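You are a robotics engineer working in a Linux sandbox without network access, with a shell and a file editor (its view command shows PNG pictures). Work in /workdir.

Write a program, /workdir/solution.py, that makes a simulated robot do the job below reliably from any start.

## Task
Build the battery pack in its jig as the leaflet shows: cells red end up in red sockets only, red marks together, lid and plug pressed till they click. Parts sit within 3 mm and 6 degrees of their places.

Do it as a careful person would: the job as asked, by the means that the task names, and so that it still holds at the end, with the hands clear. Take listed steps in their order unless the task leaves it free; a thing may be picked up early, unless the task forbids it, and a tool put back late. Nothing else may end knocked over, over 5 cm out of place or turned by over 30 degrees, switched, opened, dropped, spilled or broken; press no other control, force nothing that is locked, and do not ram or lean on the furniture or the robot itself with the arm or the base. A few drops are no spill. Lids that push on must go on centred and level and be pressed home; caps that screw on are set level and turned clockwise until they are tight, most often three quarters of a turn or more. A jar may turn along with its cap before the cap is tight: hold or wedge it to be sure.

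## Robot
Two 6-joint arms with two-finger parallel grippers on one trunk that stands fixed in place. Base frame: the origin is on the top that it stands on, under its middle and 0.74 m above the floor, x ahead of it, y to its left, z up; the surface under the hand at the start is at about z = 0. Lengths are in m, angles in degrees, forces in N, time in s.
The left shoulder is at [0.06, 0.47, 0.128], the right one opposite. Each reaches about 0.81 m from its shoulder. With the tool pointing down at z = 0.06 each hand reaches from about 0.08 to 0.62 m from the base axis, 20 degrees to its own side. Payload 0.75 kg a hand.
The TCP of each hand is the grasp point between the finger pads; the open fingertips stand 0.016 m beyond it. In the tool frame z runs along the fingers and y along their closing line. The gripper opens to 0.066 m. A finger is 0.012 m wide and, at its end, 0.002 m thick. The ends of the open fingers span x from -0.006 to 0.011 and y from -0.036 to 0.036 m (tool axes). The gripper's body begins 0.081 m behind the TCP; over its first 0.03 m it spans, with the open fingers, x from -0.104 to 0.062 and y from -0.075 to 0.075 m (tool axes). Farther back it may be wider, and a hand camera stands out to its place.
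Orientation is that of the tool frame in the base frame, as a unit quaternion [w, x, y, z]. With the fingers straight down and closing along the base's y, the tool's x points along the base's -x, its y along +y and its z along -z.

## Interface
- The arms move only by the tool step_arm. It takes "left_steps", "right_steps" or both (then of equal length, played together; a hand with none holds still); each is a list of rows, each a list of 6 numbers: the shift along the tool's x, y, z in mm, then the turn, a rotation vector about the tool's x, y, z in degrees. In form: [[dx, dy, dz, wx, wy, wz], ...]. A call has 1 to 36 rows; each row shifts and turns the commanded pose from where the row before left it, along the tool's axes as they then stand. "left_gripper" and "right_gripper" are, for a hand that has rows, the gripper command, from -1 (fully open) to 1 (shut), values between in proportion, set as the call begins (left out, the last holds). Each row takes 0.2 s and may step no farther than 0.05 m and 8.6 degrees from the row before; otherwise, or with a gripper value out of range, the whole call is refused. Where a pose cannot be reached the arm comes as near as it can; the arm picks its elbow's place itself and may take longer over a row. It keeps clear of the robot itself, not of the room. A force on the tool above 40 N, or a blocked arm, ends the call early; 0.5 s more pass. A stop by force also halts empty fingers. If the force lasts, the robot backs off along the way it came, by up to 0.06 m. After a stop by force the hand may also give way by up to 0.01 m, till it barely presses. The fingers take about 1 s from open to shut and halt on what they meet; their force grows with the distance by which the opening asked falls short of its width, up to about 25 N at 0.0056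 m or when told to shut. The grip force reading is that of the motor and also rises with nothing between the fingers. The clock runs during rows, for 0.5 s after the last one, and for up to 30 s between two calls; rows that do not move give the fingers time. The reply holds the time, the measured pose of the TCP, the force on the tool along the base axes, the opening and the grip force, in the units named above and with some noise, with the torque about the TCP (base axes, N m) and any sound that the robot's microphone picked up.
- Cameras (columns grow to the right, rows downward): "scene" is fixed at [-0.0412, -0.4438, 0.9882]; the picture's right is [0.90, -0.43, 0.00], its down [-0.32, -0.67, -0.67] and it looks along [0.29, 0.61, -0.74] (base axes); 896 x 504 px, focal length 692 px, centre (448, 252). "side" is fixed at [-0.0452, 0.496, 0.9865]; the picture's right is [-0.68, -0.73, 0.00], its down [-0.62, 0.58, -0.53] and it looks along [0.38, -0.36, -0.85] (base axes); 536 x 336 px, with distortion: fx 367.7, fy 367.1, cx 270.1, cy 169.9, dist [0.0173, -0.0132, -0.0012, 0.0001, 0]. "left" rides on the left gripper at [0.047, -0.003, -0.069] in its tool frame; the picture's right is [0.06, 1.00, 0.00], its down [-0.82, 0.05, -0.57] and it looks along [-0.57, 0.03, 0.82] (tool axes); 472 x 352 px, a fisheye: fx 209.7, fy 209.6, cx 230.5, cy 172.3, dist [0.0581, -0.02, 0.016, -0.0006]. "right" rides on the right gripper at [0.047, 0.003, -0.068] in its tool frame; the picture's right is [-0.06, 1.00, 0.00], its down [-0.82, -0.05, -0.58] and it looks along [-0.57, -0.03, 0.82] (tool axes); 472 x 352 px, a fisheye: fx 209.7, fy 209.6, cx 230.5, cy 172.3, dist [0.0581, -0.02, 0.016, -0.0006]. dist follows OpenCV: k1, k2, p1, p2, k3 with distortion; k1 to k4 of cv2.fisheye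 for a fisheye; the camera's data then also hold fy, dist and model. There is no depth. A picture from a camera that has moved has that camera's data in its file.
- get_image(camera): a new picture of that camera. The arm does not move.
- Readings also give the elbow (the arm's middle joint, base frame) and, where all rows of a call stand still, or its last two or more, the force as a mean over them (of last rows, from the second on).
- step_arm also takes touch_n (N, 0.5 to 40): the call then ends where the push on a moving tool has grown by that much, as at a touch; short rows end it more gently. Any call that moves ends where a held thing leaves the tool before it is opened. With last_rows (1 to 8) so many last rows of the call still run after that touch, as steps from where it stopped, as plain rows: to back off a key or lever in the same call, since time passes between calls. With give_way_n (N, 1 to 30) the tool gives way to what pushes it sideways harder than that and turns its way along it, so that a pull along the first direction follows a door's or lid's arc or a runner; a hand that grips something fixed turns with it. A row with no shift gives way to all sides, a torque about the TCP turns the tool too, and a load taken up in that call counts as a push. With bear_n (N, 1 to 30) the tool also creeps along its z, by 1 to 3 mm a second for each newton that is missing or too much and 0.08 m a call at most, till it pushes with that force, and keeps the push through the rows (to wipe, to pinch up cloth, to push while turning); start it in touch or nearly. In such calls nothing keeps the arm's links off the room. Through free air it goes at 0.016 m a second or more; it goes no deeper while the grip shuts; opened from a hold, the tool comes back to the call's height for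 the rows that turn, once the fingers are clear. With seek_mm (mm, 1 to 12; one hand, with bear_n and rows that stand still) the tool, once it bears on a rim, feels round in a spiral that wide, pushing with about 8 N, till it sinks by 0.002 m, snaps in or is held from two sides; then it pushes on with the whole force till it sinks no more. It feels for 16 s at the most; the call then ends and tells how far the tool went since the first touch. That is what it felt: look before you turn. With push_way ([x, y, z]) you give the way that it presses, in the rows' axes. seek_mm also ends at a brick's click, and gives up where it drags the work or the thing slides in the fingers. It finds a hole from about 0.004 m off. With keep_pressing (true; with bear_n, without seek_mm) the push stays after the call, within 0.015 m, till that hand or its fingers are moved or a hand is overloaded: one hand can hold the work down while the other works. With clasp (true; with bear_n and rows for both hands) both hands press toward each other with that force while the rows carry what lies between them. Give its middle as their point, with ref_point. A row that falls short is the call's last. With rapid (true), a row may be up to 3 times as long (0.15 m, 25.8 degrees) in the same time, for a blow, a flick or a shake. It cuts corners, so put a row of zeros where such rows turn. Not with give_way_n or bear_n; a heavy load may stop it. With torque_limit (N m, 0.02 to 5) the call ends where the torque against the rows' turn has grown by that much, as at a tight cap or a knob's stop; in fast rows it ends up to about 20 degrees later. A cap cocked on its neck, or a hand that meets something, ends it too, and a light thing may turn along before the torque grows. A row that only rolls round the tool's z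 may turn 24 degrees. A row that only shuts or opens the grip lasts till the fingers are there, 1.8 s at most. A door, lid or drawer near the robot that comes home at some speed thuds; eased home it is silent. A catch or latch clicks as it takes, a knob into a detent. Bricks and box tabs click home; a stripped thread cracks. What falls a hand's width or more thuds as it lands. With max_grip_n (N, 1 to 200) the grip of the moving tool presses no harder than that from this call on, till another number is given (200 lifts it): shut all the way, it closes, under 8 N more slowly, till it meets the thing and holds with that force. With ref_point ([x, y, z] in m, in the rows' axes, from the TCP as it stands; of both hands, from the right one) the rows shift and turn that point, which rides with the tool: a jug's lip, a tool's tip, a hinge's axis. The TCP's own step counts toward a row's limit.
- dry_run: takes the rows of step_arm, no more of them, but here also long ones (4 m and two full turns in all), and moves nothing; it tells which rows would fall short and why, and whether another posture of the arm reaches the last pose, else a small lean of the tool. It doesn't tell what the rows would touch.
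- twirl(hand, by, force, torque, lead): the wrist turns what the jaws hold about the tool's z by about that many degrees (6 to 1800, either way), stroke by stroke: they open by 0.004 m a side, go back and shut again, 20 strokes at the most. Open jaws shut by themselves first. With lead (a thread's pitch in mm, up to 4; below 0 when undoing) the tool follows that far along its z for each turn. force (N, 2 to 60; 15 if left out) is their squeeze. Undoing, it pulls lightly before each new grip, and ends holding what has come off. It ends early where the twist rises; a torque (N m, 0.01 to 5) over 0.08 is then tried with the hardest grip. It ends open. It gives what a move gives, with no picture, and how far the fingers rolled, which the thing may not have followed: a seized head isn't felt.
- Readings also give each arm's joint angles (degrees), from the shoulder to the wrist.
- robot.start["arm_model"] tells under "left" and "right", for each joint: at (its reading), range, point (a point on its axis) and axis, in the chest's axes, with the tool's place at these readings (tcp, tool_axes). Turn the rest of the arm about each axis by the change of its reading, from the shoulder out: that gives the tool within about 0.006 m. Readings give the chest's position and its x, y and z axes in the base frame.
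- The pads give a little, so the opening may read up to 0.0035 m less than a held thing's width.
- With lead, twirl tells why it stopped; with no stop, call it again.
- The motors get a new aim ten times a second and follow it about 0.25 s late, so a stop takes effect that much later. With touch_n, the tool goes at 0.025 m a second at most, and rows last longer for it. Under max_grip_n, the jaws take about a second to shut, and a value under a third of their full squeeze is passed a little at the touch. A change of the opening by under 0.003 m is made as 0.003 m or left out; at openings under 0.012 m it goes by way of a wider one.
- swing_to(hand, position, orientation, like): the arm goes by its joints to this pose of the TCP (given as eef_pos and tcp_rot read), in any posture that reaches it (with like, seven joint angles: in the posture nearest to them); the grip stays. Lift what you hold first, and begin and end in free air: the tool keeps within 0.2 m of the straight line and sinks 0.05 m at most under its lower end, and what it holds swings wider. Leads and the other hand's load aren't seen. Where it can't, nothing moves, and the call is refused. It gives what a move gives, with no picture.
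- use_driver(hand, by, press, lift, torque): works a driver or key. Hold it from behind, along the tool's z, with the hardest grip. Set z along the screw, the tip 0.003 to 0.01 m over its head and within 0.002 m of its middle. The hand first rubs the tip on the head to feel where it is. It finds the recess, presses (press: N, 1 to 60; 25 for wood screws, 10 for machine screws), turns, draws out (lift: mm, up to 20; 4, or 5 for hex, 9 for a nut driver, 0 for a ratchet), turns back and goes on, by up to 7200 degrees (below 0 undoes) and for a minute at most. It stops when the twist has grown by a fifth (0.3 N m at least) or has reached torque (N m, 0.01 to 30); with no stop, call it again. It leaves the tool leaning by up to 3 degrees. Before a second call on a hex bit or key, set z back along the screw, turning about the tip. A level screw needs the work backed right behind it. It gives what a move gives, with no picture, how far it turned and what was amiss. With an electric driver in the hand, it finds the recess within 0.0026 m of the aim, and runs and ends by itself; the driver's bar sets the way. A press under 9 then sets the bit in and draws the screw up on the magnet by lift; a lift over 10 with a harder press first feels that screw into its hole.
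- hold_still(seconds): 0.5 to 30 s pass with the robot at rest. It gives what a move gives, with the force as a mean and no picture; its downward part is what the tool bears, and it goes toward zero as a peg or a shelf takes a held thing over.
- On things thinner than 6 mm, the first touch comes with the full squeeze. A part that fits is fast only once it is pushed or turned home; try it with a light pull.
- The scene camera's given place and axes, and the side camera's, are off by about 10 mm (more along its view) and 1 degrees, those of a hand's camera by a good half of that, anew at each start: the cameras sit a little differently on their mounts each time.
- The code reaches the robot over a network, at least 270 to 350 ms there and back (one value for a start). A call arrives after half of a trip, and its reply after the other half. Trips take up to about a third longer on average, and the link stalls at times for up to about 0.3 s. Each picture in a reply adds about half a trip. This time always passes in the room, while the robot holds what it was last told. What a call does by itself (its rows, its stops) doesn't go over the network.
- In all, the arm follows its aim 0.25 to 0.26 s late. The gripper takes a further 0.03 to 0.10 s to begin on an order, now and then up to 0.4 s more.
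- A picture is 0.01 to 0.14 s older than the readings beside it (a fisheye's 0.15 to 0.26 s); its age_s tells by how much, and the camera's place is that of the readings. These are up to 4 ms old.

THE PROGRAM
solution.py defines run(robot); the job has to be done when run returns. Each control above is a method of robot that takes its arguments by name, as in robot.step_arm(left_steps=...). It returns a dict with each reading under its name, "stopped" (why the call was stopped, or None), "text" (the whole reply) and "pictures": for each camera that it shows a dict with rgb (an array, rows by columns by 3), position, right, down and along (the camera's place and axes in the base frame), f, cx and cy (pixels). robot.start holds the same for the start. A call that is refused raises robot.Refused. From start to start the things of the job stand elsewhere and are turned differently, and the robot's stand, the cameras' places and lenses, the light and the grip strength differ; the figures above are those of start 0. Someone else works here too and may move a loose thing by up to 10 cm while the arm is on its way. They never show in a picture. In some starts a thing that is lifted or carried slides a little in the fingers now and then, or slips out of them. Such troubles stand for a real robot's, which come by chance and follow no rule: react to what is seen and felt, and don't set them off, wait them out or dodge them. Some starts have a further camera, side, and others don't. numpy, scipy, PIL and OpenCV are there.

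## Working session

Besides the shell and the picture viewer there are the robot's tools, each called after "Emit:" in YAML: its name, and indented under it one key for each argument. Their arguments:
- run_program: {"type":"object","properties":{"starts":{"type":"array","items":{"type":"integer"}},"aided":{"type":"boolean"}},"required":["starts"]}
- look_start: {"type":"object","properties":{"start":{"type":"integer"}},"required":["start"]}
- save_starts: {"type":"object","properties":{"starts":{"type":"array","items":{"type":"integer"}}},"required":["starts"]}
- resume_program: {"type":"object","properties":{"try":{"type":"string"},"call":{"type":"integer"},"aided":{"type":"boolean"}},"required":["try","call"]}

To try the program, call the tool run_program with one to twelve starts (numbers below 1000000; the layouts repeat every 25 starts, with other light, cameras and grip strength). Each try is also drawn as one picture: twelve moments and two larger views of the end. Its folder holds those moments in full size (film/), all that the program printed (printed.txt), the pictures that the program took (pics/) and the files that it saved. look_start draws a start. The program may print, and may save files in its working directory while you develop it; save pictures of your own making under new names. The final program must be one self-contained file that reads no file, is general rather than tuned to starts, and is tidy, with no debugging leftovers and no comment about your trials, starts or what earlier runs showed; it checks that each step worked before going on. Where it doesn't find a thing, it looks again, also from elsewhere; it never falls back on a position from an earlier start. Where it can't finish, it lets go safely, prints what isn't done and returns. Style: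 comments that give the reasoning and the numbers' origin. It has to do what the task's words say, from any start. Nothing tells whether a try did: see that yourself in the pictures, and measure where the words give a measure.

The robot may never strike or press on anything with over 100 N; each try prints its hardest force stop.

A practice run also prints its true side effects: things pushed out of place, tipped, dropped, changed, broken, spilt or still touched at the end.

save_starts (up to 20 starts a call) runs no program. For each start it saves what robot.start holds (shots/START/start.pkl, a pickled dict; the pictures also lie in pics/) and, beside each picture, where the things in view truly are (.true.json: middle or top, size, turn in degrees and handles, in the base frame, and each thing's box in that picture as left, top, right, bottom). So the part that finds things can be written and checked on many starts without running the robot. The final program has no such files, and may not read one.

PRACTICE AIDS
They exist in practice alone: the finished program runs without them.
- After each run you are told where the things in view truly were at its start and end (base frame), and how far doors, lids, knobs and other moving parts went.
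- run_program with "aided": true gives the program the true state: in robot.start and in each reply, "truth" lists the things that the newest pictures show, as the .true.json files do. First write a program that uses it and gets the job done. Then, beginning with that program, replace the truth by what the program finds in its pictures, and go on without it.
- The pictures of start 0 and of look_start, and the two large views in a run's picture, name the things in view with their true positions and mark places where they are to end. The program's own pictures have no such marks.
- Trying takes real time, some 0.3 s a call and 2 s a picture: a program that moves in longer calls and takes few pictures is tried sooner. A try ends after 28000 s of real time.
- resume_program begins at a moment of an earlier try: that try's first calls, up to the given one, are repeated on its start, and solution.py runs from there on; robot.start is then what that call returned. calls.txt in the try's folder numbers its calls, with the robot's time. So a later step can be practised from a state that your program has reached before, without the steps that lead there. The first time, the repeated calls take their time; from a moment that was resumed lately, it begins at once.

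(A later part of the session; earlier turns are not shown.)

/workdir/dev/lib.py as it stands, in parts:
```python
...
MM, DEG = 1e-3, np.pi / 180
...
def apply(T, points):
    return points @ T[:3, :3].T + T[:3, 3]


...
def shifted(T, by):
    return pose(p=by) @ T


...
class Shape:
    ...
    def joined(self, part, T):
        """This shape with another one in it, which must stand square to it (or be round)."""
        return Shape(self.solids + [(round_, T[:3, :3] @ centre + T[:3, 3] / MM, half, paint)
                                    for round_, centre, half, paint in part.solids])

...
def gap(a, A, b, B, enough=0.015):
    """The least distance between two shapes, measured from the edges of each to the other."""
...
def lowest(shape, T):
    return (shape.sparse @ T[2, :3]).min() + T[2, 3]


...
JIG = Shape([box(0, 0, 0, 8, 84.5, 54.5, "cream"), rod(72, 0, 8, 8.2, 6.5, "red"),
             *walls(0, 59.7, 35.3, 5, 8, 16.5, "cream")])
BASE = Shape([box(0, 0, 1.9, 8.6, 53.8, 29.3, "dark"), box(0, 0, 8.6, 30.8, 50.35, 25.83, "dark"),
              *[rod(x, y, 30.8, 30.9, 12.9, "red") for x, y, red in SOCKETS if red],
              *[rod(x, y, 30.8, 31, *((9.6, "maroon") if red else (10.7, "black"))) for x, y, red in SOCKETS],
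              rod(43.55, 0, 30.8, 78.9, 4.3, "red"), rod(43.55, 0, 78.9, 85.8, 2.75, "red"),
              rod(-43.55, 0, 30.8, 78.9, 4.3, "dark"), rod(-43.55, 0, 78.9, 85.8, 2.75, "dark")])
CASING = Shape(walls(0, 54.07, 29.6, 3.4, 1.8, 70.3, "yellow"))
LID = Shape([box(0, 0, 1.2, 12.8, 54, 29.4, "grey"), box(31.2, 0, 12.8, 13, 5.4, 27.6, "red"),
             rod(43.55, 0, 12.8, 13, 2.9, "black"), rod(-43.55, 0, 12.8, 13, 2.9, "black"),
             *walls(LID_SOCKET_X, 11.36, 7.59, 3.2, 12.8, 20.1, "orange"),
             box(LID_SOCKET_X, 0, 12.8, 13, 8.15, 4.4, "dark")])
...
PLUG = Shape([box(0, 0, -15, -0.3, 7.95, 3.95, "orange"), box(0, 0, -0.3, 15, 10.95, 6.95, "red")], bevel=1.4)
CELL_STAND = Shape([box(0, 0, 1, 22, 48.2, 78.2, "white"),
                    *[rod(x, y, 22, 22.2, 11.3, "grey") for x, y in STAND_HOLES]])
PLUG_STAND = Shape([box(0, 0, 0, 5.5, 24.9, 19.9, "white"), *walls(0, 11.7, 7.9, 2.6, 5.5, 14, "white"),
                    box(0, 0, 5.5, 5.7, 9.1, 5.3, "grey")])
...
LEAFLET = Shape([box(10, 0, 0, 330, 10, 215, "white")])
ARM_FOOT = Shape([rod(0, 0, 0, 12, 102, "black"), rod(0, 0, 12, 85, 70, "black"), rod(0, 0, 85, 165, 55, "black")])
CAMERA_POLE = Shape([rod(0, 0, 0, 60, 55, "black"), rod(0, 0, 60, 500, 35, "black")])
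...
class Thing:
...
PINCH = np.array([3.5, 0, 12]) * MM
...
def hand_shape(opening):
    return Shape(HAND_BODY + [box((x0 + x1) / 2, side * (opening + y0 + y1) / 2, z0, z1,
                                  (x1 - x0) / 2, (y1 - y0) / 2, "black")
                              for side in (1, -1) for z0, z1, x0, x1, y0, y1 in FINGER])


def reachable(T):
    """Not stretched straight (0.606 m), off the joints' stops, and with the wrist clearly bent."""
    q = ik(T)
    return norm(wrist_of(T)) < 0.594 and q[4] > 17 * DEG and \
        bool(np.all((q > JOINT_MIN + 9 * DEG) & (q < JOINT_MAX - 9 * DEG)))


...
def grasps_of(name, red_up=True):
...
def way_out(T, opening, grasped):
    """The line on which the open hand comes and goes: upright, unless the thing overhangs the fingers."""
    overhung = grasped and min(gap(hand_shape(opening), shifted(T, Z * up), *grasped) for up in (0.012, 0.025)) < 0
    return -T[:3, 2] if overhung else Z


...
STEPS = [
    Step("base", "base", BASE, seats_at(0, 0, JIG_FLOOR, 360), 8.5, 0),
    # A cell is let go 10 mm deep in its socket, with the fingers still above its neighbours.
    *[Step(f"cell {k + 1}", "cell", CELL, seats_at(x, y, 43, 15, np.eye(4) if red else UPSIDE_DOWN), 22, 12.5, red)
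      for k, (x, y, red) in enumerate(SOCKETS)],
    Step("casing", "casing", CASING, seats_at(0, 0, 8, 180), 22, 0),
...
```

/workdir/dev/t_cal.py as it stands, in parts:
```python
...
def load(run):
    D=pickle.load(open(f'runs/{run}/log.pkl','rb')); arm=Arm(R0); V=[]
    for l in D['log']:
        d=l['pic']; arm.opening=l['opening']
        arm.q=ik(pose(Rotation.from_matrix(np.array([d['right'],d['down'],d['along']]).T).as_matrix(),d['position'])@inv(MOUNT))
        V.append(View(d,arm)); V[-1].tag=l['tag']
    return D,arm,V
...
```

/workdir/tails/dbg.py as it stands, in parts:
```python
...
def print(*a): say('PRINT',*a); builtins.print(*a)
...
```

Emit:
run_program:
  starts: [50,51,52,53,54,55,56,57]
  aided: true

```text
start 50: the program ran to its end; ended at 964 s after 572 calls; force stops 0; side effects: none; picture: runs/026_start50/film.png
truly, at the start (base frame, m): pack base middle [0.215, 0.142, 0.043], turned 91.0 degrees; pack cell middle [0.186, 0.227, 0.035], turned -143.0 degrees; pack cell middle [0.229, 0.412, 0.04], turned -99.0 degrees; pack cell middle [0.264, 0.49, 0.035], turned 26.0 degrees; pack cell middle [0.273, 0.356, 0.04], turned -99.0 degrees; pack cell middle [0.449, 0.254, 0.035], turned -2.0 degrees; pack cell middle [0.332, 0.396, 0.04], turned -99.0 degrees; pack casing middle [0.44, 0.064, 0.035], turned -172.0 degrees; contact lid middle [0.487, -0.027, 0.01], turned 11.0 degrees; safety plug middle [0.449, 0.504, 0.007], turned 15.0 degrees; motor arm middle [0.387, -0.273, 0.018], turned -89.0 degrees; motor arm middle [0.458, -0.273, 0.018], turned -86.0 degrees; motor arm middle [0.315, -0.273, 0.018], turned -93.0 degrees; leaflet middle [0.679, -0.505, 0.133], turned -90.0 degrees; motor arm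 middle [0.252, -0.273, 0.018], turned -88.0 degrees; cell stand middle [0.277, 0.38, 0.011], turned -99.0 degrees
truly, at the end (base frame, m): pack base middle [0.36, 0.215, 0.051], turned -90.0 degrees; pack cell middle [0.348, 0.239, 0.051], turned 175.0 degrees; pack cell middle [0.373, 0.19, 0.051], turned 144.0 degrees; pack cell middle [0.348, 0.189, 0.051], turned -47.0 degrees; pack cell middle [0.373, 0.239, 0.051], turned -115.0 degrees; pack cell middle [0.373, 0.215, 0.051], turned 33.0 degrees; pack cell middle [0.348, 0.214, 0.051], turned -124.0 degrees; pack casing middle [0.361, 0.214, 0.051], turned 90.0 degrees; contact lid middle [0.36, 0.215, 0.097], turned -90.0 degrees; safety plug middle [0.361, 0.226, 0.113], turned 90.0 degrees; cell stand middle [0.276, 0.38, 0.011], turned -99.0 degrees; motor arm middle [0.387, -0.273, 0.018], turned -89.0 degrees; motor arm middle [0.458, -0.273, 0.018], turned -86.0 degrees; plug stand middle [0.485, 0.375, 0.007], turned -90.0 degrees; motor arm middle [0.315, -0.273, 0.018], turned -93.0 degrees; leaflet middle [0.679, -0.505, 0.133], turned -90.0 degrees
The battery pack is built.

start 51: the program ran to its end; ended at 1028 s after 629 calls; force stops 0; side effects: none; picture: runs/026_start51/film.png
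truly, at the start (base frame, m): pack base middle [0.287, 0.058, 0.043], turned 165.0 degrees; pack cell middle [0.221, 0.216, 0.035], turned -165.0 degrees; pack cell middle [0.257, 0.431, 0.04], turned -97.0 degrees; pack cell middle [0.308, 0.425, 0.04], turned -97.0 degrees; pack cell middle [0.303, 0.377, 0.04], turned -97.0 degrees; pack cell middle [0.423, 0.256, 0.035], turned 118.0 degrees; pack cell middle [0.36, 0.419, 0.04], turned -97.0 degrees; pack casing middle [0.153, 0.135, 0.035], turned 0.0 degrees; contact lid middle [0.399, -0.062, 0.01], turned 3.0 degrees; safety plug middle [0.471, 0.38, 0.01], turned -149.0 degrees; leaflet middle [0.629, -0.505, 0.133], turned -90.0 degrees; motor arm middle [0.408, -0.273, 0.018], turned -86.0 degrees; motor arm middle [0.337, -0.273, 0.018], turned -89.0 degrees; cell stand middle [0.306, 0.401, 0.011], turned -97.0 degrees; motor arm middle [0.265, -0.273, 0.018], turned -93.0 degrees; plug stand middle [0.439, 0.367, 0.007], turned -100.0 degrees
truly, at the end (base frame, m): pack base middle [0.31, 0.214, 0.051], turned -90.0 degrees; pack cell middle [0.299, 0.239, 0.051], turned 168.0 degrees; pack cell middle [0.298, 0.215, 0.051], turned -140.0 degrees; pack cell middle [0.298, 0.189, 0.051], turned -111.0 degrees; pack cell middle [0.322, 0.19, 0.051], turned -34.0 degrees; pack cell middle [0.323, 0.215, 0.051], turned 147.0 degrees; pack cell middle [0.323, 0.24, 0.051], turned -125.0 degrees; pack casing middle [0.311, 0.214, 0.051], turned -90.0 degrees; contact lid middle [0.311, 0.214, 0.097], turned -90.0 degrees; safety plug middle [0.311, 0.226, 0.114], turned 90.0 degrees; leaflet middle [0.629, -0.505, 0.133], turned -90.0 degrees; cell stand middle [0.305, 0.402, 0.011], turned -97.0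 degrees; motor arm middle [0.408, -0.273, 0.018], turned -86.0 degrees; plug stand middle [0.433, 0.363, 0.007], turned -97.0 degrees; motor arm middle [0.337, -0.273, 0.018], turned -89.0 degrees; motor arm middle [0.265, -0.273, 0.018], turned -93.0 degrees
plug: the fingers did not close on the plug
The battery pack is built.

start 52: the program ran to its end; ended at 948 s after 574 calls; force stops 0; side effects: none; picture: runs/026_start52/film.png
truly, at the start (base frame, m): pack base middle [0.256, 0.06, 0.043], turned 160.0 degrees; pack cell middle [0.173, 0.225, 0.035], turned 0.0 degrees; pack cell middle [0.298, 0.414, 0.04], turned -90.0 degrees; pack cell middle [0.457, 0.461, 0.035], turned -119.0 degrees; pack cell middle [0.35, 0.366, 0.04], turned -90.0 degrees; pack cell middle [0.514, 0.251, 0.035], turned -168.0 degrees; pack cell middle [0.402, 0.414, 0.04], turned -90.0 degrees; pack casing middle [0.485, -0.018, 0.035], turned 13.0 degrees; contact lid middle [0.37, 0.028, 0.01], turned -87.0 degrees; safety plug middle [0.496, 0.326, 0.007], turned 179.0 degrees; speed controller middle [0.275, -0.14, 0.005], turned -82.0 degrees; flight controller middle [0.355, -0.14, 0.005], turned -104.0 degrees; flight camera middle [0.425, -0.141, 0.013], turned -78.0 degrees; cell stand middle [0.35, 0.39, 0.011], turned -90.0 degrees; plug stand middle [0.485, 0.375, 0.007], turned -90.0 degrees; click-in battery middle [0.515, -0.17, 0.015], turned -95.0 degrees
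truly, at the end (base frame, m): pack base middle [0.36, 0.215, 0.051], turned -90.0 degrees; pack cell middle [0.348, 0.19, 0.051], turned -19.0 degrees; pack cell middle [0.348, 0.215, 0.051], turned -123.0 degrees; pack cell middle [0.372, 0.215, 0.051], turned -124.0 degrees; pack cell middle [0.372, 0.19, 0.051], turned -34.0 degrees; pack cell middle [0.348, 0.24, 0.051], turned 131.0 degrees; pack cell middle [0.373, 0.24, 0.051], turned -124.0 degrees; pack casing middle [0.361, 0.215, 0.051], turned 90.0 degrees; contact lid middle [0.361, 0.215, 0.098], turned -90.0 degrees; safety plug middle [0.361, 0.227, 0.114], turned 92.0 degrees; cell stand middle [0.349, 0.39, 0.011], turned -90.0 degrees; motor arm middle [0.315, -0.273, 0.018], turned -93.0 degrees; motor arm middle [0.252, -0.273, 0.018], turned -88.0 degrees; motor arm middle [0.387, -0.273, 0.018], turned -89.0 degrees; plug stand middle [0.485, 0.375, 0.007], turned -90.0 degrees; motor arm middle [0.458, -0.273, 0.018], turned -86.0 degrees
The battery pack is built.

start 53: the program ran to its end; ended at 1092 s after 638 calls; force stops 0; side effects: none; picture: runs/026_start53/film.png
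truly, at the start (base frame, m): pack base middle [0.214, -0.005, 0.043], turned -43.0 degrees; pack cell middle [0.199, 0.321, 0.035], turned -73.0 degrees; pack cell middle [0.275, 0.416, 0.04], turned -92.0 degrees; pack cell middle [0.327, 0.414, 0.04], turned -92.0 degrees; pack cell middle [0.325, 0.366, 0.04], turned -92.0 degrees; pack cell middle [0.511, 0.32, 0.035], turned -102.0 degrees; pack cell middle [0.379, 0.412, 0.04], turned -92.0 degrees; pack casing middle [0.227, 0.179, 0.035], turned 86.0 degrees; contact lid middle [0.461, 0.018, 0.01], turned 132.0 degrees; safety plug middle [0.505, 0.478, 0.007], turned 74.0 degrees; motor arm middle [0.387, -0.273, 0.018], turned -89.0 degrees; motor arm middle [0.458, -0.273, 0.018], turned -86.0 degrees; motor arm middle [0.315, -0.273, 0.018], turned -93.0 degrees; leaflet middle [0.679, -0.505, 0.133], turned -90.0 degrees; motor arm middle [0.252, -0.273, 0.018], turned -88.0 degrees; cell stand middle [0.326, 0.39, 0.011], turned -92.0 degrees
truly, at the end (base frame, m): pack base middle [0.36, 0.215, 0.051], turned -90.0 degrees; pack cell middle [0.373, 0.215, 0.051], turned -31.0 degrees; pack cell middle [0.348, 0.215, 0.051], turned -124.0 degrees; pack cell middle [0.348, 0.19, 0.051], turned -108.0 degrees; pack cell middle [0.373, 0.19, 0.051], turned -153.0 degrees; pack cell middle [0.348, 0.24, 0.051], turned -170.0 degrees; pack cell middle [0.373, 0.241, 0.051], turned -123.0 degrees; pack casing middle [0.36, 0.215, 0.051], turned 90.0 degrees; contact lid middle [0.36, 0.216, 0.098], turned -90.0 degrees; safety plug middle [0.361, 0.228, 0.114], turned 92.0 degrees; cell stand middle [0.326, 0.39, 0.011], turned -92.0 degrees; motor arm middle [0.387, -0.273, 0.018], turned -89.0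 degrees; motor arm middle [0.458, -0.273, 0.018], turned -86.0 degrees; plug stand middle [0.485, 0.375, 0.007], turned -90.0 degrees; motor arm middle [0.315, -0.273, 0.018], turned -93.0 degrees; leaflet middle [0.679, -0.505, 0.133], turned -90.0 degrees
base: the base is not where it was
lid: the held thing left the tool
The battery pack is built.

start 54: the program ran to its end; ended at 1291 s after 790 calls; force stops 0; side effects: none; picture: runs/026_start54/film.png
truly, at the start (base frame, m): pack base middle [0.206, 0.12, 0.043], turned 89.0 degrees; pack cell middle [0.171, 0.292, 0.035], turned 180.0 degrees; pack cell middle [0.287, 0.388, 0.04], turned -72.0 degrees; pack cell middle [0.337, 0.405, 0.04], turned -72.0 degrees; pack cell middle [0.352, 0.359, 0.04], turned -72.0 degrees; pack cell middle [0.476, 0.272, 0.035], turned 157.0 degrees; pack cell middle [0.386, 0.421, 0.04], turned -72.0 degrees; pack casing middle [0.5, -0.004, 0.035], turned 86.0 degrees; contact lid middle [0.384, -0.038, 0.01], turned 53.0 degrees; safety plug middle [0.492, 0.494, 0.007], turned 87.0 degrees; speed controller middle [0.275, -0.14, 0.005], turned -82.0 degrees; flight controller middle [0.355, -0.14, 0.005], turned -104.0 degrees; flight camera middle [0.425, -0.141, 0.013], turned -78.0 degrees; cell stand middle [0.344, 0.382, 0.011], turned -72.0 degrees; click-in battery middle [0.515, -0.17, 0.015], turned -95.0 degrees; motor arm middle [0.315, -0.273, 0.018], turned -93.0 degrees
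truly, at the end (base frame, m): pack base middle [0.36, 0.215, 0.051], turned -90.0 degrees; pack cell middle [0.373, 0.215, 0.051], turned -123.0 degrees; pack cell middle [0.373, 0.189, 0.051], turned 11.0 degrees; pack cell middle [0.348, 0.19, 0.051], turned -146.0 degrees; pack cell middle [0.373, 0.239, 0.051], turned -84.0 degrees; pack cell middle [0.348, 0.239, 0.051], turned 87.0 degrees; pack cell middle [0.348, 0.215, 0.051], turned -99.0 degrees; pack casing middle [0.36, 0.214, 0.051], turned 90.0 degrees; contact lid middle [0.36, 0.215, 0.097], turned -90.0 degrees; safety plug middle [0.36, 0.227, 0.113], turned 90.0 degrees; cell stand middle [0.344, 0.382, 0.011], turned -72.0 degrees; motor arm middle [0.315, -0.273, 0.018], turned -93.0 degrees; motor arm middle [0.252, -0.273, 0.018], turned -88.0 degrees; motor arm middle [0.387, -0.273, 0.018], turned -89.0 degrees; plug stand middle [0.485, 0.375, 0.007], turned -90.0 degrees; motor arm middle [0.458, -0.273, 0.018], turned -86.0 degrees
cell 1: the held thing left the tool
lid: the held thing left the tool
The battery pack is built.

start 55: the program ran to its end; ended at 931 s after 577 calls; force stops 0; side effects: none; picture: runs/026_start55/film.png
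truly, at the start (base frame, m): pack base middle [0.146, 0.098, 0.043], turned -53.0 degrees; pack cell middle [0.258, 0.182, 0.035], turned 70.0 degrees; pack cell middle [0.274, 0.387, 0.04], turned -83.0 degrees; pack cell middle [0.255, 0.486, 0.035], turned 128.0 degrees; pack cell middle [0.331, 0.346, 0.04], turned -83.0 degrees; pack cell middle [0.455, 0.257, 0.035], turned 68.0 degrees; pack cell middle [0.377, 0.4, 0.04], turned -83.0 degrees; pack casing middle [0.488, 0.09, 0.035], turned 30.0 degrees; contact lid middle [0.274, 0.027, 0.01], turned -73.0 degrees; safety plug middle [0.517, 0.427, 0.007], turned -140.0 degrees; motor arm middle [0.387, -0.273, 0.018], turned -89.0 degrees; motor arm middle [0.458, -0.273, 0.018], turned -86.0 degrees; motor arm middle [0.315, -0.273, 0.018], turned -93.0 degrees; leaflet middle [0.679, -0.505, 0.133], turned -90.0 degrees; motor arm middle [0.252, -0.273, 0.018], turned -88.0 degrees; cell stand middle [0.328, 0.37, 0.011], turned -83.0 degrees
truly, at the end (base frame, m): pack base middle [0.361, 0.215, 0.051], turned -90.0 degrees; pack cell middle [0.348, 0.189, 0.051], turned 38.0 degrees; pack cell middle [0.373, 0.19, 0.051], turned 172.0 degrees; pack cell middle [0.348, 0.239, 0.051], turned 35.0 degrees; pack cell middle [0.373, 0.239, 0.051], turned -102.0 degrees; pack cell middle [0.373, 0.215, 0.051], turned 102.0 degrees; pack cell middle [0.348, 0.214, 0.051], turned -113.0 degrees; pack casing middle [0.36, 0.215, 0.051], turned -90.0 degrees; contact lid middle [0.361, 0.215, 0.097], turned -90.0 degrees; safety plug middle [0.361, 0.226, 0.113], turned 91.0 degrees; cell stand middle [0.328, 0.37, 0.011], turned -83.0 degrees; motor arm middle [0.387, -0.273, 0.018], turned -89.0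 degrees; motor arm middle [0.458, -0.273, 0.018], turned -86.0 degrees; plug stand middle [0.485, 0.375, 0.007], turned -90.0 degrees; motor arm middle [0.315, -0.273, 0.018], turned -93.0 degrees; leaflet middle [0.679, -0.505, 0.133], turned -90.0 degrees
The battery pack is built.

start 56: the program ran to its end; ended at 952 s after 579 calls; force stops 0; side effects: none; picture: runs/026_start56/film.png
truly, at the start (base frame, m): pack base middle [0.217, 0.248, 0.043], turned 83.0 degrees; pack cell middle [0.284, 0.3, 0.035], turned -9.0 degrees; pack cell middle [0.267, 0.424, 0.04], turned -81.0 degrees; pack cell middle [0.318, 0.432, 0.04], turned -81.0 degrees; pack cell middle [0.325, 0.385, 0.04], turned -81.0 degrees; pack cell middle [0.475, 0.223, 0.035], turned -158.0 degrees; pack cell middle [0.369, 0.44, 0.04], turned -81.0 degrees; pack casing middle [0.478, -0.037, 0.035], turned 107.0 degrees; contact lid middle [0.264, 0.025, 0.01], turned -124.0 degrees; safety plug middle [0.474, 0.391, 0.012], turned -19.0 degrees; motor arm middle [0.387, -0.273, 0.018], turned -89.0 degrees; motor arm middle [0.458, -0.273, 0.018], turned -86.0 degrees; motor arm middle [0.315, -0.273, 0.018], turned -93.0 degrees; leaflet middle [0.679, -0.505, 0.133], turned -90.0 degrees; motor arm middle [0.252, -0.273, 0.018], turned -88.0 degrees; cell stand middle [0.322, 0.409, 0.011], turned -81.0 degrees
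truly, at the end (base frame, m): pack base middle [0.361, 0.214, 0.051], turned -90.0 degrees; pack cell middle [0.348, 0.24, 0.051], turned -71.0 degrees; pack cell middle [0.348, 0.214, 0.051], turned -111.0 degrees; pack cell middle [0.348, 0.19, 0.051], turned -110.0 degrees; pack cell middle [0.373, 0.19, 0.051], turned -21.0 degrees; pack cell middle [0.373, 0.214, 0.051], turned -125.0 degrees; pack cell middle [0.373, 0.239, 0.051], turned -124.0 degrees; pack casing middle [0.361, 0.214, 0.051], turned 90.0 degrees; contact lid middle [0.361, 0.214, 0.098], turned -90.0 degrees; safety plug middle [0.36, 0.227, 0.115], turned 88.0 degrees; motor arm middle [0.387, -0.273, 0.018], turned -89.0 degrees; motor arm middle [0.458, -0.273, 0.018], turned -86.0 degrees; cell stand middle [0.321, 0.409, 0.011], turned -81.0 degrees; motor arm middle [0.315, -0.273, 0.018], turned -93.0 degrees; plug stand middle [0.498, 0.391, 0.007], turned -94.0 degrees; leaflet middle [0.679, -0.505, 0.133], turned -90.0 degrees
The battery pack is built.

start 57: the program ran to its end; ended at 987 s after 624 calls; force stops 0; side effects: none; picture: runs/026_start57/film.png
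truly, at the start (base frame, m): pack base middle [0.312, 0.074, 0.043], turned -178.0 degrees; pack cell middle [0.251, 0.182, 0.035], turned 1.0 degrees; pack cell middle [0.282, 0.423, 0.04], turned -88.0 degrees; pack cell middle [0.339, 0.493, 0.035], turned -108.0 degrees; pack cell middle [0.336, 0.377, 0.04], turned -88.0 degrees; pack cell middle [0.494, 0.234, 0.035], turned -8.0 degrees; pack cell middle [0.386, 0.427, 0.04], turned -88.0 degrees; pack casing middle [0.481, 0.124, 0.035], turned -118.0 degrees; contact lid middle [0.323, -0.039, 0.01], turned -112.0 degrees; safety plug middle [0.415, 0.299, 0.015], turned -23.0 degrees; cell stand middle [0.335, 0.401, 0.011], turned -88.0 degrees; motor arm middle [0.387, -0.273, 0.018], turned -89.0 degrees; motor arm middle [0.458, -0.273, 0.018], turned -86.0 degrees; motor arm middle [0.315, -0.273, 0.018], turned -93.0 degrees; leaflet middle [0.679, -0.505, 0.133], turned -90.0 degrees; motor arm middle [0.252, -0.273, 0.018], turned -88.0 degrees
truly, at the end (base frame, m): pack base middle [0.361, 0.215, 0.051], turned -90.0 degrees; pack cell middle [0.348, 0.24, 0.051], turned -33.0 degrees; pack cell middle [0.348, 0.214, 0.051], turned -123.0 degrees; pack cell middle [0.348, 0.189, 0.051], turned 163.0 degrees; pack cell middle [0.373, 0.19, 0.051], turned 147.0 degrees; pack cell middle [0.373, 0.214, 0.051], turned 13.0 degrees; pack cell middle [0.373, 0.24, 0.051], turned -123.0 degrees; pack casing middle [0.36, 0.214, 0.051], turned 90.0 degrees; contact lid middle [0.361, 0.215, 0.097], turned -90.0 degrees; safety plug middle [0.36, 0.227, 0.113], turned 90.0 degrees; motor arm middle [0.387, -0.273, 0.018], turned -89.0 degrees; cell stand middle [0.334, 0.401, 0.011], turned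 -88.0 degrees; motor arm middle [0.458, -0.273, 0.018], turned -86.0 degrees; motor arm middle [0.315, -0.273, 0.018], turned -93.0 degrees; plug stand middle [0.485, 0.375, 0.007], turned -90.0 degrees; leaflet middle [0.652, 0.185, 0.133], turned -90.0 degrees
The battery pack is built.
```

```bash
cd /workdir && python dev/summ.py 026 | cut -c1-500
```

```text
start50 BUILT c4:1~+39s c6:1~+42s lid:1(Fli)P plug:1s~+2s~+21s pack in the jig:0 t 963.7 cpu 36
start51 BUILT c1:1~+39s c4:1~+8s lid:2(Fli) plug:1s<the fingers did not close on the pl>!(Fpl)~+2s pack in the jig:0 t 1027.6 cpu 41
start52 BUILT c5:1~+38s casing:5s(Fca)~+49s~+76s pack in the jig:0 t 948.1 cpu 38
start53 BUILT base:1s<the base is not where it was>! c4:2~+32s~+50s lid:1[DROP +3s [pick]]! plug:1s(Fpl)~+8s~+3s pack in the jig:0 t 1091.5 cpu 46
start54 BUILT c1:1[DROP +6s [rise, travel]]![odd pack cell [0.298, 0.366, 0.032] tilt 90] c2:1~+32s~+37s c5:2~+36s~+71s c6:1(Fce) casing:1(Fca)~+8s lid:1(Fli)[DROP +6s [rise, travel]]!(Fli) plug:1s(Fpl)~+9s~+34s pack in the jig:0 t 1290.4 cpu 52
start55 BUILT c6:1~+40s casing:1(Fca) lid:1P plug:1s~+2s~+36s pack in the jig:0 t 930.5 cpu 38
start56 BUILT pre:0(Fpl)~+2s c2:2 c4:1~+33s c5:1~+38s casing:1s(Fca) pack in the jig:0 t 952.0 cpu 39
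start57 BUILT pre:0(Fpl) c4:1~+39s lid:1P plug:1s(Fpl) pack in the jig:0 t 986.7 cpu 44
```

Emit:
run_program:
  starts: [58,59,60,61,62,63,64,65]
  aided: true

```text
start 58: the program ran to its end; ended at 1079 s after 637 calls; force stops 0; side effects: none; picture: runs/027_start58/film.png
truly, at the start (base frame, m): pack base middle [0.186, 0.16, 0.043], turned 50.0 degrees; pack cell middle [0.286, 0.246, 0.035], turned 37.0 degrees; pack cell middle [0.184, 0.379, 0.04], turned -76.0 degrees; pack cell middle [0.358, 0.446, 0.035], turned -122.0 degrees; pack cell middle [0.246, 0.345, 0.04], turned -76.0 degrees; pack cell middle [0.457, 0.241, 0.035], turned -115.0 degrees; pack cell middle [0.285, 0.404, 0.04], turned -76.0 degrees; pack casing middle [0.494, 0.016, 0.035], turned -161.0 degrees; contact lid middle [0.366, 0.051, 0.01], turned -75.0 degrees; safety plug middle [0.51, 0.26, 0.007], turned -38.0 degrees; plug stand middle [0.485, 0.375, 0.007], turned -90.0 degrees; motor arm middle [0.387, -0.273, 0.018], turned -89.0 degrees; cell stand middle [0.24, 0.369, 0.011], turned -76.0 degrees; motor arm middle [0.458, -0.273, 0.018], turned -86.0 degrees; motor arm middle [0.315, -0.273, 0.018], turned -93.0 degrees; leaflet middle [0.679, -0.505, 0.133], turned -90.0 degrees
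truly, at the end (base frame, m): pack base middle [0.36, 0.215, 0.051], turned -90.0 degrees; pack cell middle [0.348, 0.24, 0.051], turned -10.0 degrees; pack cell middle [0.372, 0.24, 0.051], turned -78.0 degrees; pack cell middle [0.348, 0.189, 0.051], turned 162.0 degrees; pack cell middle [0.373, 0.19, 0.051], turned -3.0 degrees; pack cell middle [0.373, 0.215, 0.051], turned -84.0 degrees; pack cell middle [0.348, 0.215, 0.051], turned -106.0 degrees; pack casing middle [0.36, 0.215, 0.051], turned 90.0 degrees; contact lid middle [0.36, 0.215, 0.097], turned -90.0 degrees; safety plug middle [0.361, 0.227, 0.113], turned 90.0 degrees; motor arm middle [0.387, -0.273, 0.018], turned -89.0 degrees; cell stand middle [0.24, 0.369, 0.011], turned -76.0 degrees; motor arm middle [0.458, -0.273, 0.018], turned -86.0 degrees; plug stand middle [0.485, 0.375, 0.007], turned -90.0 degrees; motor arm middle [0.315, -0.273, 0.018], turned -93.0 degrees; leaflet middle [0.679, -0.505, 0.133], turned -90.0 degrees
The battery pack is built.

start 59: the program ran to its end; ended at 986 s after 619 calls; force stops 0; side effects: none; picture: runs/027_start59/film.png
truly, at the start (base frame, m): pack base middle [0.455, 0.191, 0.043], turned 122.0 degrees; pack cell middle [0.212, 0.281, 0.035], turned -117.0 degrees; pack cell middle [0.209, 0.39, 0.04], turned -88.0 degrees; pack cell middle [0.188, 0.459, 0.035], turned -37.0 degrees; pack cell middle [0.263, 0.344, 0.04], turned -88.0 degrees; pack cell middle [0.472, 0.305, 0.035], turned 98.0 degrees; pack cell middle [0.313, 0.394, 0.04], turned -88.0 degrees; pack casing middle [0.131, 0.132, 0.035], turned 107.0 degrees; contact lid middle [0.433, -0.033, 0.01], turned -114.0 degrees; safety plug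 middle [0.423, 0.39, 0.013], turned -40.0 degrees; leaflet middle [0.629, -0.505, 0.133], turned -90.0 degrees; motor arm middle [0.408, -0.273, 0.018], turned -86.0 degrees; motor arm middle [0.337, -0.273, 0.018], turned -89.0 degrees; cell stand middle [0.262, 0.368, 0.011], turned -88.0 degrees; plug stand middle [0.437, 0.367, 0.007], turned -98.0 degrees; motor arm middle [0.265, -0.273, 0.018], turned -93.0 degrees
truly, at the end (base frame, m): pack base middle [0.311, 0.214, 0.051], turned -90.0 degrees; pack cell middle [0.298, 0.19, 0.051], turned -130.0 degrees; pack cell middle [0.298, 0.214, 0.051], turned -102.0 degrees; pack cell middle [0.323, 0.239, 0.051], turned -101.0 degrees; pack cell middle [0.298, 0.239, 0.051], turned 33.0 degrees; pack cell middle [0.323, 0.19, 0.051], turned -32.0 degrees; pack casing middle [0.31, 0.214, 0.051], turned 90.0 degrees; contact lid middle [0.311, 0.214, 0.097], turned -90.0 degrees; safety plug middle [0.31, 0.227, 0.113], turned 89.0 degrees; cell stand middle [0.261, 0.368, 0.011], turned -88.0 degrees; leaflet middle [0.629, -0.505, 0.133], turned -90.0 degrees; motor arm middle [0.408, -0.273, 0.018], turned -86.0 degrees; plug stand middle [0.436, 0.367, 0.007], turned -98.0 degrees; motor arm middle [0.337, -0.273, 0.018], turned -89.0 degrees; motor arm middle [0.265, -0.273, 0.018], turned -93.0 degrees; leaflet middle [0.629, 0.196, 0.133], turned -90.0 degrees
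cell 4: the held thing left the tool
The battery pack is built.

start 60: the program ran to its end; ended at 896 s after 563 calls; force stops 0; side effects: none; picture: runs/027_start60/film.png
truly, at the start (base frame, m): pack base middle [0.197, 0.128, 0.043], turned -103.0 degrees; pack cell middle [0.263, 0.262, 0.035], turned -68.0 degrees; pack cell middle [0.313, 0.403, 0.04], turned -96.0 degrees; pack cell middle [0.234, 0.394, 0.035], turned -37.0 degrees; pack cell middle [0.36, 0.35, 0.04], turned -96.0 degrees; pack cell middle [0.476, 0.267, 0.035], turned 84.0 degrees; pack cell middle [0.416, 0.392, 0.04], turned -96.0 degrees; pack casing middle [0.486, 0.023, 0.035], turned 73.0 degrees; contact lid middle [0.294, -0.039, 0.01], turned 109.0 degrees; safety plug middle [0.514, 0.184, 0.007], turned -38.0 degrees; motor arm middle [0.387, -0.273, 0.018], turned -89.0 degrees; motor arm middle [0.458, -0.273, 0.018], turned -86.0 degrees; motor arm middle [0.315, -0.273, 0.018], turned -93.0 degrees; leaflet middle [0.679, -0.505, 0.133], turned -90.0 degrees; motor arm middle [0.252, -0.273, 0.018], turned -88.0 degrees; cell stand middle [0.362, 0.374, 0.011], turned -96.0 degrees
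truly, at the end (base frame, m): pack base middle [0.36, 0.215, 0.051], turned -90.0 degrees; pack cell middle [0.373, 0.215, 0.051], turned -23.0 degrees; pack cell middle [0.348, 0.215, 0.051], turned -124.0 degrees; pack cell middle [0.348, 0.19, 0.051], turned -84.0 degrees; pack cell middle [0.372, 0.19, 0.051], turned -168.0 degrees; pack cell middle [0.348, 0.239, 0.051], turned 24.0 degrees; pack cell middle [0.373, 0.24, 0.051], turned -124.0 degrees; pack casing middle [0.36, 0.214, 0.051], turned -90.0 degrees; contact lid middle [0.361, 0.215, 0.098], turned -90.0 degrees; safety plug middle [0.361, 0.227, 0.114], turned 89.0 degrees; cell stand middle [0.362, 0.374, 0.011], turned -96.0 degrees; motor arm middle [0.387, -0.273, 0.018], turned -89.0 degrees; motor arm middle [0.458, -0.273, 0.018], turned -86.0 degrees; plug stand middle [0.485, 0.375, 0.007], turned -90.0 degrees; motor arm middle [0.315, -0.273, 0.018], turned -93.0 degrees; leaflet middle [0.679, -0.505, 0.133], turned -90.0 degrees
The battery pack is built.

start 61: the program ran to its end; ended at 893 s after 535 calls; force stops 0; side effects: none; picture: runs/027_start61/film.png
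truly, at the start (base frame, m): pack base middle [0.111, 0.176, 0.043], turned -62.0 degrees; pack cell middle [0.089, 0.268, 0.035], turned -95.0 degrees; pack cell middle [0.208, 0.398, 0.04], turned -91.0 degrees; pack cell middle [0.361, 0.468, 0.035], turned 89.0 degrees; pack cell middle [0.259, 0.349, 0.04], turned -91.0 degrees; pack cell middle [0.388, 0.29, 0.035], turned 164.0 degrees; pack cell middle [0.312, 0.397, 0.04], turned -91.0 degrees; pack casing middle [0.398, 0.201, 0.035], turned 51.0 degrees; contact lid middle [0.288, 0.028, 0.01], turned 100.0 degrees; safety plug middle [0.446, 0.31, 0.007], turned 169.0 degrees; leaflet middle [0.579, -0.505, 0.133], turned -90.0 degrees; cell stand middle [0.26, 0.373, 0.011], turned -91.0 degrees; plug stand middle [0.385, 0.375, 0.007], turned -90.0 degrees; motor arm middle [0.358, -0.273, 0.018], turned -86.0 degrees; motor arm middle [0.287, -0.273, 0.018], turned -89.0 degrees; motor arm middle [0.215, -0.273, 0.018], turned -93.0 degrees
truly, at the end (base frame, m): pack base middle [0.26, 0.214, 0.051], turned -90.0 degrees; pack cell middle [0.248, 0.19, 0.051], turned -94.0 degrees; pack cell middle [0.272, 0.19, 0.051], turned -147.0 degrees; pack cell middle [0.249, 0.239, 0.051], turned -4.0 degrees; pack cell middle [0.248, 0.215, 0.051], turned -117.0 degrees; pack cell middle [0.273, 0.214, 0.051], turned -169.0 degrees; pack cell middle [0.272, 0.239, 0.051], turned -124.0 degrees; pack casing middle [0.261, 0.214, 0.051], turned -90.0 degrees; contact lid middle [0.26, 0.214, 0.097], turned -90.0 degrees; safety plug middle [0.26, 0.227, 0.113], turned 90.0 degrees; leaflet middle [0.579, -0.505, 0.133], turned -90.0 degrees; cell stand middle [0.259, 0.373, 0.011], turned -91.0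 degrees; motor arm middle [0.358, -0.273, 0.018], turned -86.0 degrees; plug stand middle [0.385, 0.375, 0.007], turned -90.0 degrees; motor arm middle [0.287, -0.273, 0.018], turned -89.0 degrees; motor arm middle [0.215, -0.273, 0.018], turned -93.0 degrees
The battery pack is built.

start 62: the program ran to its end; ended at 947 s after 577 calls; force stops 0; side effects: none; picture: runs/027_start62/film.png
truly, at the start (base frame, m): pack base middle [0.203, 0.035, 0.043], turned -70.0 degrees; pack cell middle [0.157, 0.321, 0.035], turned -100.0 degrees; pack cell middle [0.249, 0.392, 0.04], turned -76.0 degrees; pack cell middle [0.441, 0.495, 0.035], turned -75.0 degrees; pack cell middle [0.311, 0.357, 0.04], turned -76.0 degrees; pack cell middle [0.464, 0.282, 0.035], turned -75.0 degrees; pack cell middle [0.35, 0.416, 0.04], turned -76.0 degrees; pack casing middle [0.221, 0.172, 0.035], turned -68.0 degrees; contact lid middle [0.461, 0.02, 0.01], turned -52.0 degrees; safety plug middle [0.465, 0.382, 0.012], turned 150.0 degrees; motor arm middle [0.387, -0.273, 0.018], turned -89.0 degrees; motor arm middle [0.458, -0.273, 0.018], turned -86.0 degrees; motor arm middle [0.315, -0.273, 0.018], turned -93.0 degrees; leaflet middle [0.679, -0.505, 0.133], turned -90.0 degrees; motor arm middle [0.252, -0.273, 0.018], turned -88.0 degrees; cell stand middle [0.306, 0.381, 0.011], turned -76.0 degrees
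truly, at the end (base frame, m): pack base middle [0.361, 0.214, 0.051], turned -90.0 degrees; pack cell middle [0.373, 0.215, 0.051], turned -37.0 degrees; pack cell middle [0.373, 0.189, 0.051], turned -3.0 degrees; pack cell middle [0.348, 0.24, 0.051], turned -169.0 degrees; pack cell middle [0.373, 0.239, 0.051], turned -93.0 degrees; pack cell middle [0.348, 0.189, 0.051], turned -121.0 degrees; pack cell middle [0.348, 0.214, 0.051], turned -102.0 degrees; pack casing middle [0.361, 0.214, 0.051], turned -90.0 degrees; contact lid middle [0.361, 0.214, 0.097], turned -90.0 degrees; safety plug middle [0.36, 0.226, 0.113], turned 92.0 degrees; cell stand middle [0.305, 0.381, 0.011], turned -76.0 degrees; plug stand middle [0.44, 0.379, 0.007], turned -95.0 degrees; motor arm middle [0.387, -0.273, 0.018], turned -89.0 degrees; motor arm middle [0.458, -0.273, 0.018], turned -86.0 degrees; motor arm middle [0.315, -0.273, 0.018], turned -93.0 degrees; leaflet middle [0.679, -0.505, 0.133], turned -90.0 degrees
The battery pack is built.

start 63: the program ran to its end; ended at 892 s after 556 calls; force stops 0; side effects: none; picture: runs/027_start63/film.png
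truly, at the start (base frame, m): pack base middle [0.247, 0.079, 0.043], turned -20.0 degrees; pack cell middle [0.172, 0.278, 0.035], turned 108.0 degrees; pack cell middle [0.262, 0.38, 0.04], turned -72.0 degrees; pack cell middle [0.25, 0.504, 0.035], turned 85.0 degrees; pack cell middle [0.327, 0.351, 0.04], turned -72.0 degrees; pack cell middle [0.479, 0.18, 0.035], turned 24.0 degrees; pack cell middle [0.361, 0.413, 0.04], turned -72.0 degrees; pack casing middle [0.441, -0.01, 0.035], turned -82.0 degrees; contact lid middle [0.244, -0.059, 0.01], turned -169.0 degrees; safety plug middle [0.472, 0.508, 0.007], turned -180.0 degrees; motor arm middle [0.387, -0.273, 0.018], turned -89.0 degrees; motor arm middle [0.458, -0.273, 0.018], turned -86.0 degrees; motor arm middle [0.315, -0.273, 0.018], turned -93.0 degrees; leaflet middle [0.679, -0.505, 0.133], turned -90.0 degrees; motor arm middle [0.252, -0.273, 0.018], turned -88.0 degrees; cell stand middle [0.319, 0.373, 0.011], turned -72.0 degrees
truly, at the end (base frame, m): pack base middle [0.36, 0.215, 0.051], turned -90.0 degrees; pack cell middle [0.373, 0.215, 0.051], turned 154.0 degrees; pack cell middle [0.372, 0.19, 0.051], turned -177.0 degrees; pack cell middle [0.348, 0.19, 0.051], turned -6.0 degrees; pack cell middle [0.373, 0.24, 0.051], turned -86.0 degrees; pack cell middle [0.348, 0.24, 0.051], turned -36.0 degrees; pack cell middle [0.349, 0.214, 0.051], turned -102.0 degrees; pack casing middle [0.361, 0.214, 0.051], turned 90.0 degrees; contact lid middle [0.36, 0.215, 0.097], turned -90.0 degrees; safety plug middle [0.361, 0.226, 0.113], turned 89.0 degrees; cell stand middle [0.319, 0.373, 0.011], turned -72.0 degrees; motor arm middle [0.387, -0.273, 0.018], turned -89.0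 degrees; plug stand middle [0.485, 0.375, 0.007], turned -90.0 degrees; motor arm middle [0.458, -0.273, 0.018], turned -86.0 degrees; motor arm middle [0.315, -0.273, 0.018], turned -93.0 degrees; leaflet middle [0.679, -0.505, 0.133], turned -90.0 degrees
The battery pack is built.

start 64: the program ran to its end; ended at 1041 s after 618 calls; force stops 0; side effects: none; picture: runs/027_start64/film.png
truly, at the start (base frame, m): pack base middle [0.43, -0.062, 0.043], turned -13.0 degrees; pack cell middle [0.124, 0.305, 0.035], turned 135.0 degrees; pack cell middle [0.21, 0.435, 0.04], turned -86.0 degrees; pack cell middle [0.261, 0.438, 0.04], turned -86.0 degrees; pack cell middle [0.265, 0.39, 0.04], turned -86.0 degrees; pack cell middle [0.382, 0.283, 0.035], turned -21.0 degrees; pack cell middle [0.313, 0.442, 0.04], turned -86.0 degrees; pack casing middle [0.399, 0.122, 0.035], turned -146.0 degrees; contact lid middle [0.231, 0.032, 0.01], turned -74.0 degrees; safety plug middle [0.417, 0.499, 0.007], turned 1.0 degrees; leaflet middle [0.579, -0.505, 0.133], turned -90.0 degrees; motor arm middle [0.358, -0.273, 0.018], turned -86.0 degrees; cell stand middle [0.263, 0.414, 0.011], turned -86.0 degrees; motor arm middle [0.287, -0.273, 0.018], turned -89.0 degrees; plug stand middle [0.385, 0.375, 0.007], turned -90.0 degrees; motor arm middle [0.215, -0.273, 0.018], turned -93.0 degrees
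truly, at the end (base frame, m): pack base middle [0.26, 0.215, 0.051], turned -90.0 degrees; pack cell middle [0.247, 0.24, 0.051], turned 123.0 degrees; pack cell middle [0.247, 0.215, 0.051], turned -132.0 degrees; pack cell middle [0.247, 0.189, 0.051], turned -114.0 degrees; pack cell middle [0.272, 0.19, 0.051], turned 151.0 degrees; pack cell middle [0.272, 0.215, 0.051], turned 11.0 degrees; pack cell middle [0.271, 0.239, 0.051], turned -128.0 degrees; pack casing middle [0.259, 0.215, 0.051], turned 90.0 degrees; contact lid middle [0.26, 0.215, 0.097], turned -90.0 degrees; safety plug middle [0.26, 0.227, 0.113], turned -90.0 degrees; leaflet middle [0.579, -0.505, 0.133], turned -90.0 degrees; motor arm middle [0.358, -0.273, 0.018], turned -86.0 degrees; cell stand middle [0.263, 0.414, 0.011], turned -86.0 degrees; plug stand middle [0.385, 0.375, 0.007], turned -90.0 degrees; motor arm middle [0.287, -0.273, 0.018], turned -89.0 degrees; leaflet middle [0.579, 0.215, 0.133], turned -90.0 degrees
base: the base is not where it was
The battery pack is built.

start 65: the program ran to its end; ended at 1035 s after 600 calls; force stops 0; side effects: none; picture: runs/027_start65/film.png
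truly, at the start (base frame, m): pack base middle [0.199, 0.189, 0.043], turned 2.0 degrees; pack cell middle [0.227, 0.272, 0.035], turned -152.0 degrees; pack cell middle [0.298, 0.414, 0.04], turned -90.0 degrees; pack cell middle [0.388, 0.503, 0.035], turned 122.0 degrees; pack cell middle [0.35, 0.366, 0.04], turned -90.0 degrees; pack cell middle [0.499, 0.271, 0.035], turned -112.0 degrees; pack cell middle [0.402, 0.414, 0.04], turned -90.0 degrees; pack casing middle [0.482, -0.044, 0.035], turned -36.0 degrees; contact lid middle [0.327, 0.005, 0.01], turned -87.0 degrees; safety plug middle [0.523, 0.389, 0.011], turned 97.0 degrees; speed controller middle [0.275, -0.14, 0.005], turned -82.0 degrees; flight controller middle [0.355, -0.14, 0.005], turned -104.0 degrees; flight camera middle [0.425, -0.141, 0.013], turned -78.0 degrees; cell stand middle [0.35, 0.39, 0.011], turned -90.0 degrees; click-in battery middle [0.515, -0.17, 0.015], turned -95.0 degrees; plug stand middle [0.493, 0.393, 0.007], turned -61.0 degrees
truly, at the end (base frame, m): pack base middle [0.361, 0.215, 0.051], turned -90.0 degrees; pack cell middle [0.349, 0.239, 0.051], turned 164.0 degrees; pack cell middle [0.348, 0.214, 0.051], turned -124.0 degrees; pack cell middle [0.373, 0.215, 0.051], turned 123.0 degrees; pack cell middle [0.373, 0.189, 0.051], turned -33.0 degrees; pack cell middle [0.348, 0.19, 0.051], turned -156.0 degrees; pack cell middle [0.373, 0.24, 0.051], turned -122.0 degrees; pack casing middle [0.361, 0.214, 0.051], turned -90.0 degrees; contact lid middle [0.361, 0.215, 0.097], turned -90.0 degrees; safety plug middle [0.36, 0.227, 0.113], turned 90.0 degrees; cell stand middle [0.349, 0.39, 0.011], turned -90.0 degrees; motor arm middle [0.315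, -0.273, 0.018], turned -93.0 degrees; motor arm middle [0.252, -0.273, 0.018], turned -88.0 degrees; motor arm middle [0.387, -0.273, 0.018], turned -89.0 degrees; plug stand middle [0.492, 0.393, 0.007], turned -61.0 degrees; motor arm middle [0.458, -0.273, 0.018], turned -86.0 degrees
The battery pack is built.
```

```bash
cd /workdir && python dev/summ.py 027 | sed -E 's/~\+[0-9]+s//g' | cut -c1-500
```

```text
start58 BUILT base:5ss c1:1 casing:1(Fca) lid:1P plug:1s(Fpl) pack in the jig:0 t 1079.2 cpu 36
start59 BUILT base:2 c1:1 c3:1 c4:1[DROP +2s [pick]]! c5:1 casing:1 lid:1s(Fli) plug:1s(Fpl) pack in the jig:0 t 985.8 cpu 38
start60 BUILT casing:4(Fca) plug:1s pack in the jig:0 t 896.2 cpu 35
start61 BUILT c5:1 c6:1 plug:1s(Fpl) pack in the jig:0 t 892.6 cpu 34
start62 BUILT pre:0(Fpl) c5:1 casing:2 lid:1P pack in the jig:0 t 947.2 cpu 35
start63 BUILT base:1 c2:1 casing:3 lid:1P plug:1s pack in the jig:0 t 891.9 cpu 33
start64 BUILT base:1(Fba)<the base is not where it was>!(Fba) c2:3 lid:1P plug:1s pack in the jig:0 t 1040.7 cpu 40
start65 BUILT c5:1 casing:1(Fca) lid:1P plug:1s(Fpl) pack in the jig:0 t 1034.6 cpu 35
```

```bash
cd /workdir && grep -H " DROP" runs/*/log.txt | grep -v forced | sed 's/log.txt://; s/runs\///' | cut -c1-120; echo; grep -c "^ PICK" runs/01[6-9]*/log.txt runs/02*/log.txt | awk -F: '{s+=$2; n++} END {print s, "picks in", n, "tries"}'; grep -h "left the tool" runs/01[2-5]*/log.txt | cut -c1-150 | head
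```

```text
018_start10/ DROP cell +3s ['pick'] at [410.8 394.8  68.5]
018_start16/ DROP base +3s ['pick'] at [172.1 215.   74.9]
018_start16/ DROP casing +3s ['pick'] at [507.5 105.1  64.5]
018_start7/ DROP cell +2s ['pick'] at [334.1 487.3  61.8]
018_start9/ DROP lid +3s ['pick'] at [399.8  79.   42.6]
018_start9/ DROP lid +4s ['rise', 'travel'] at [395.3  81.   16. ]
019_start2/ DROP cell +2s ['pick'] at [517.1 252.   59.4]
019_start2/ DROP lid +3s ['pick'] at [373.8  28.6  42.2]
020_start12/ DROP casing +7s ['travel', 'insert'] at [212.1 170.  142.1]
021_start12/ DROP cell +3s ['pick'] at [432.7 492.   65.6]
021_start16/ DROP cell +2s ['pick'] at [274.  486.8  58.2]
021_start16/ DROP casing +10s ['set_down'] at [478.5 161.3  65.8]
021_start24/ DROP lid +6s ['rise', 'travel'] at [269.6  25.7 115.6]
022_start5/ DROP cell +5s ['rise', 'travel'] at [272.7 390.1 113.6]
022_start9/ DROP cell +2s ['pick'] at [473.8 286.4  65.6]
023_start38/ DROP cell +3s ['pick'] at [363.1 396.6  87. ]
023_start38/ DROP cell +12s ['travel', 'insert'] at [373.2 193.1 140.9]
024_start41/ DROP cell +2s ['pick'] at [352.9 404.5  68.9]
024_start43/ DROP cell +2s ['pick'] at [314.8 375.6  85.9]
025_start42/ DROP lid +6s ['rise', 'travel'] at [428.3 125.2 113.7]
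025_start44/ DROP cell +3s ['pick'] at [466.8 503.9  64.5]
026_start53/ DROP lid +3s ['pick'] at [468.5  23.1  40.3]
026_start54/ DROP cell +6s ['rise', 'travel'] at [289.3 393.5 137.1]
026_start54/ DROP lid +6s ['rise', 'travel'] at [391.8 -32.9 125.7]
027_start59/ DROP cell +2s ['pick'] at [264.6 332.6  66.6]

963 picks in 83 tries
  call t135.4 {} stopped in row 3 (left hand): the held thing left the tool; the commanded pose is now the measured one  open 0.0245 F [0.4, 0.3, 2.7]
```

```bash
cd /workdir && cat > dev/t_cas2.py <<'EOF'
from t_job import *
import pickle
L=pickle.load(open(f'/workdir/runs/025_start48/log.pkl','rb'))
SH={'jig':JIG,'pack':functools.reduce(lambda s,st:s.joined(st.shape,st.seats[0]),STEPS[1:7],BASE),'cell stand':CELL_STAND,'plug stand':PLUG_STAND,'lid':LID,'plug':PLUG,'casing':CASING,'foot':ARM_FOOT,'pole':CAMERA_POLE,'leaflet':LEAFLET}
W=[Thing(n,SH[n],t) for n,t in L['things']]
th=[t for t in W if t.name=='casing'][0]; T=th.T; print(T.round(2))
for g in grasps_of('casing'):
    U=T@g.T; sh=hand_shape(g.opening)
    if g.width<5 and lowest(sh,U)>0 and gap(sh,U,CASING,T)>1.5*MM and reachable(U):
        way=way_out(U,g.opening,(CASING,T))
        print((apply(g.T,PINCH)*1e3).round(),round(np.arccos(-U[2,2])/DEG),way.round(2),{t.name:round(min(gap(sh,shifted(U,way*u),t.shape,t.T) for u in(0,.025,.07))*1e3) for t in W if t is not th and min(gap(sh,shifted(U,way*u),t.shape,t.T) for u in(0,.025,.07))<.01})
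EOF
python dev/t_cas2.py
```

```text
[[-0.88  0.01  0.48  0.31]
 [ 0.48  0.02  0.88  0.03]
 [ 0.    1.   -0.02  0.03]
 [ 0.    0.    0.    1.  ]]
[-52.   0.  62.] 61 [0.42 0.77 0.48] {'jig': 7, 'pack': -11, 'lid': 8}
[-52.   0.  63.] 51 [0.38 0.68 0.63] {'pack': -8}
[-52.  -6.  65.] 61 [0.42 0.77 0.48] {'jig': 1, 'pack': -11, 'lid': 6}
[-52.   6.  64.] 71 [0.46 0.83 0.32] {'jig': -4, 'pack': -11, 'lid': 9}
[-52.   6.  65.] 61 [0.42 0.77 0.48] {'pack': -8}
[-52.   0.  63.] 51 [0.38 0.68 0.63] {'jig': -6, 'pack': -8}
[-52.   6.  66.] 51 [0.38 0.68 0.63] {'jig': -4, 'pack': -8}
[52.  0. 62.] 61 [0.42 0.77 0.48] {'jig': -1, 'pack': -29}
[52.  0. 63.] 51 [0.38 0.68 0.63] {'pack': -29}
[52. -6. 65.] 61 [0.42 0.77 0.48] {'jig': -6, 'pack': -29}
[52.  6. 64.] 71 [0.46 0.83 0.32] {'jig': -7, 'pack': -29}
[52.  6. 65.] 61 [0.42 0.77 0.48] {'jig': 4, 'pack': -29}
[52.  0. 63.] 51 [0.38 0.68 0.63] {'jig': -8, 'pack': -29}
[52.  6. 66.] 51 [0.38 0.68 0.63] {'jig': -4, 'pack': -29}
```

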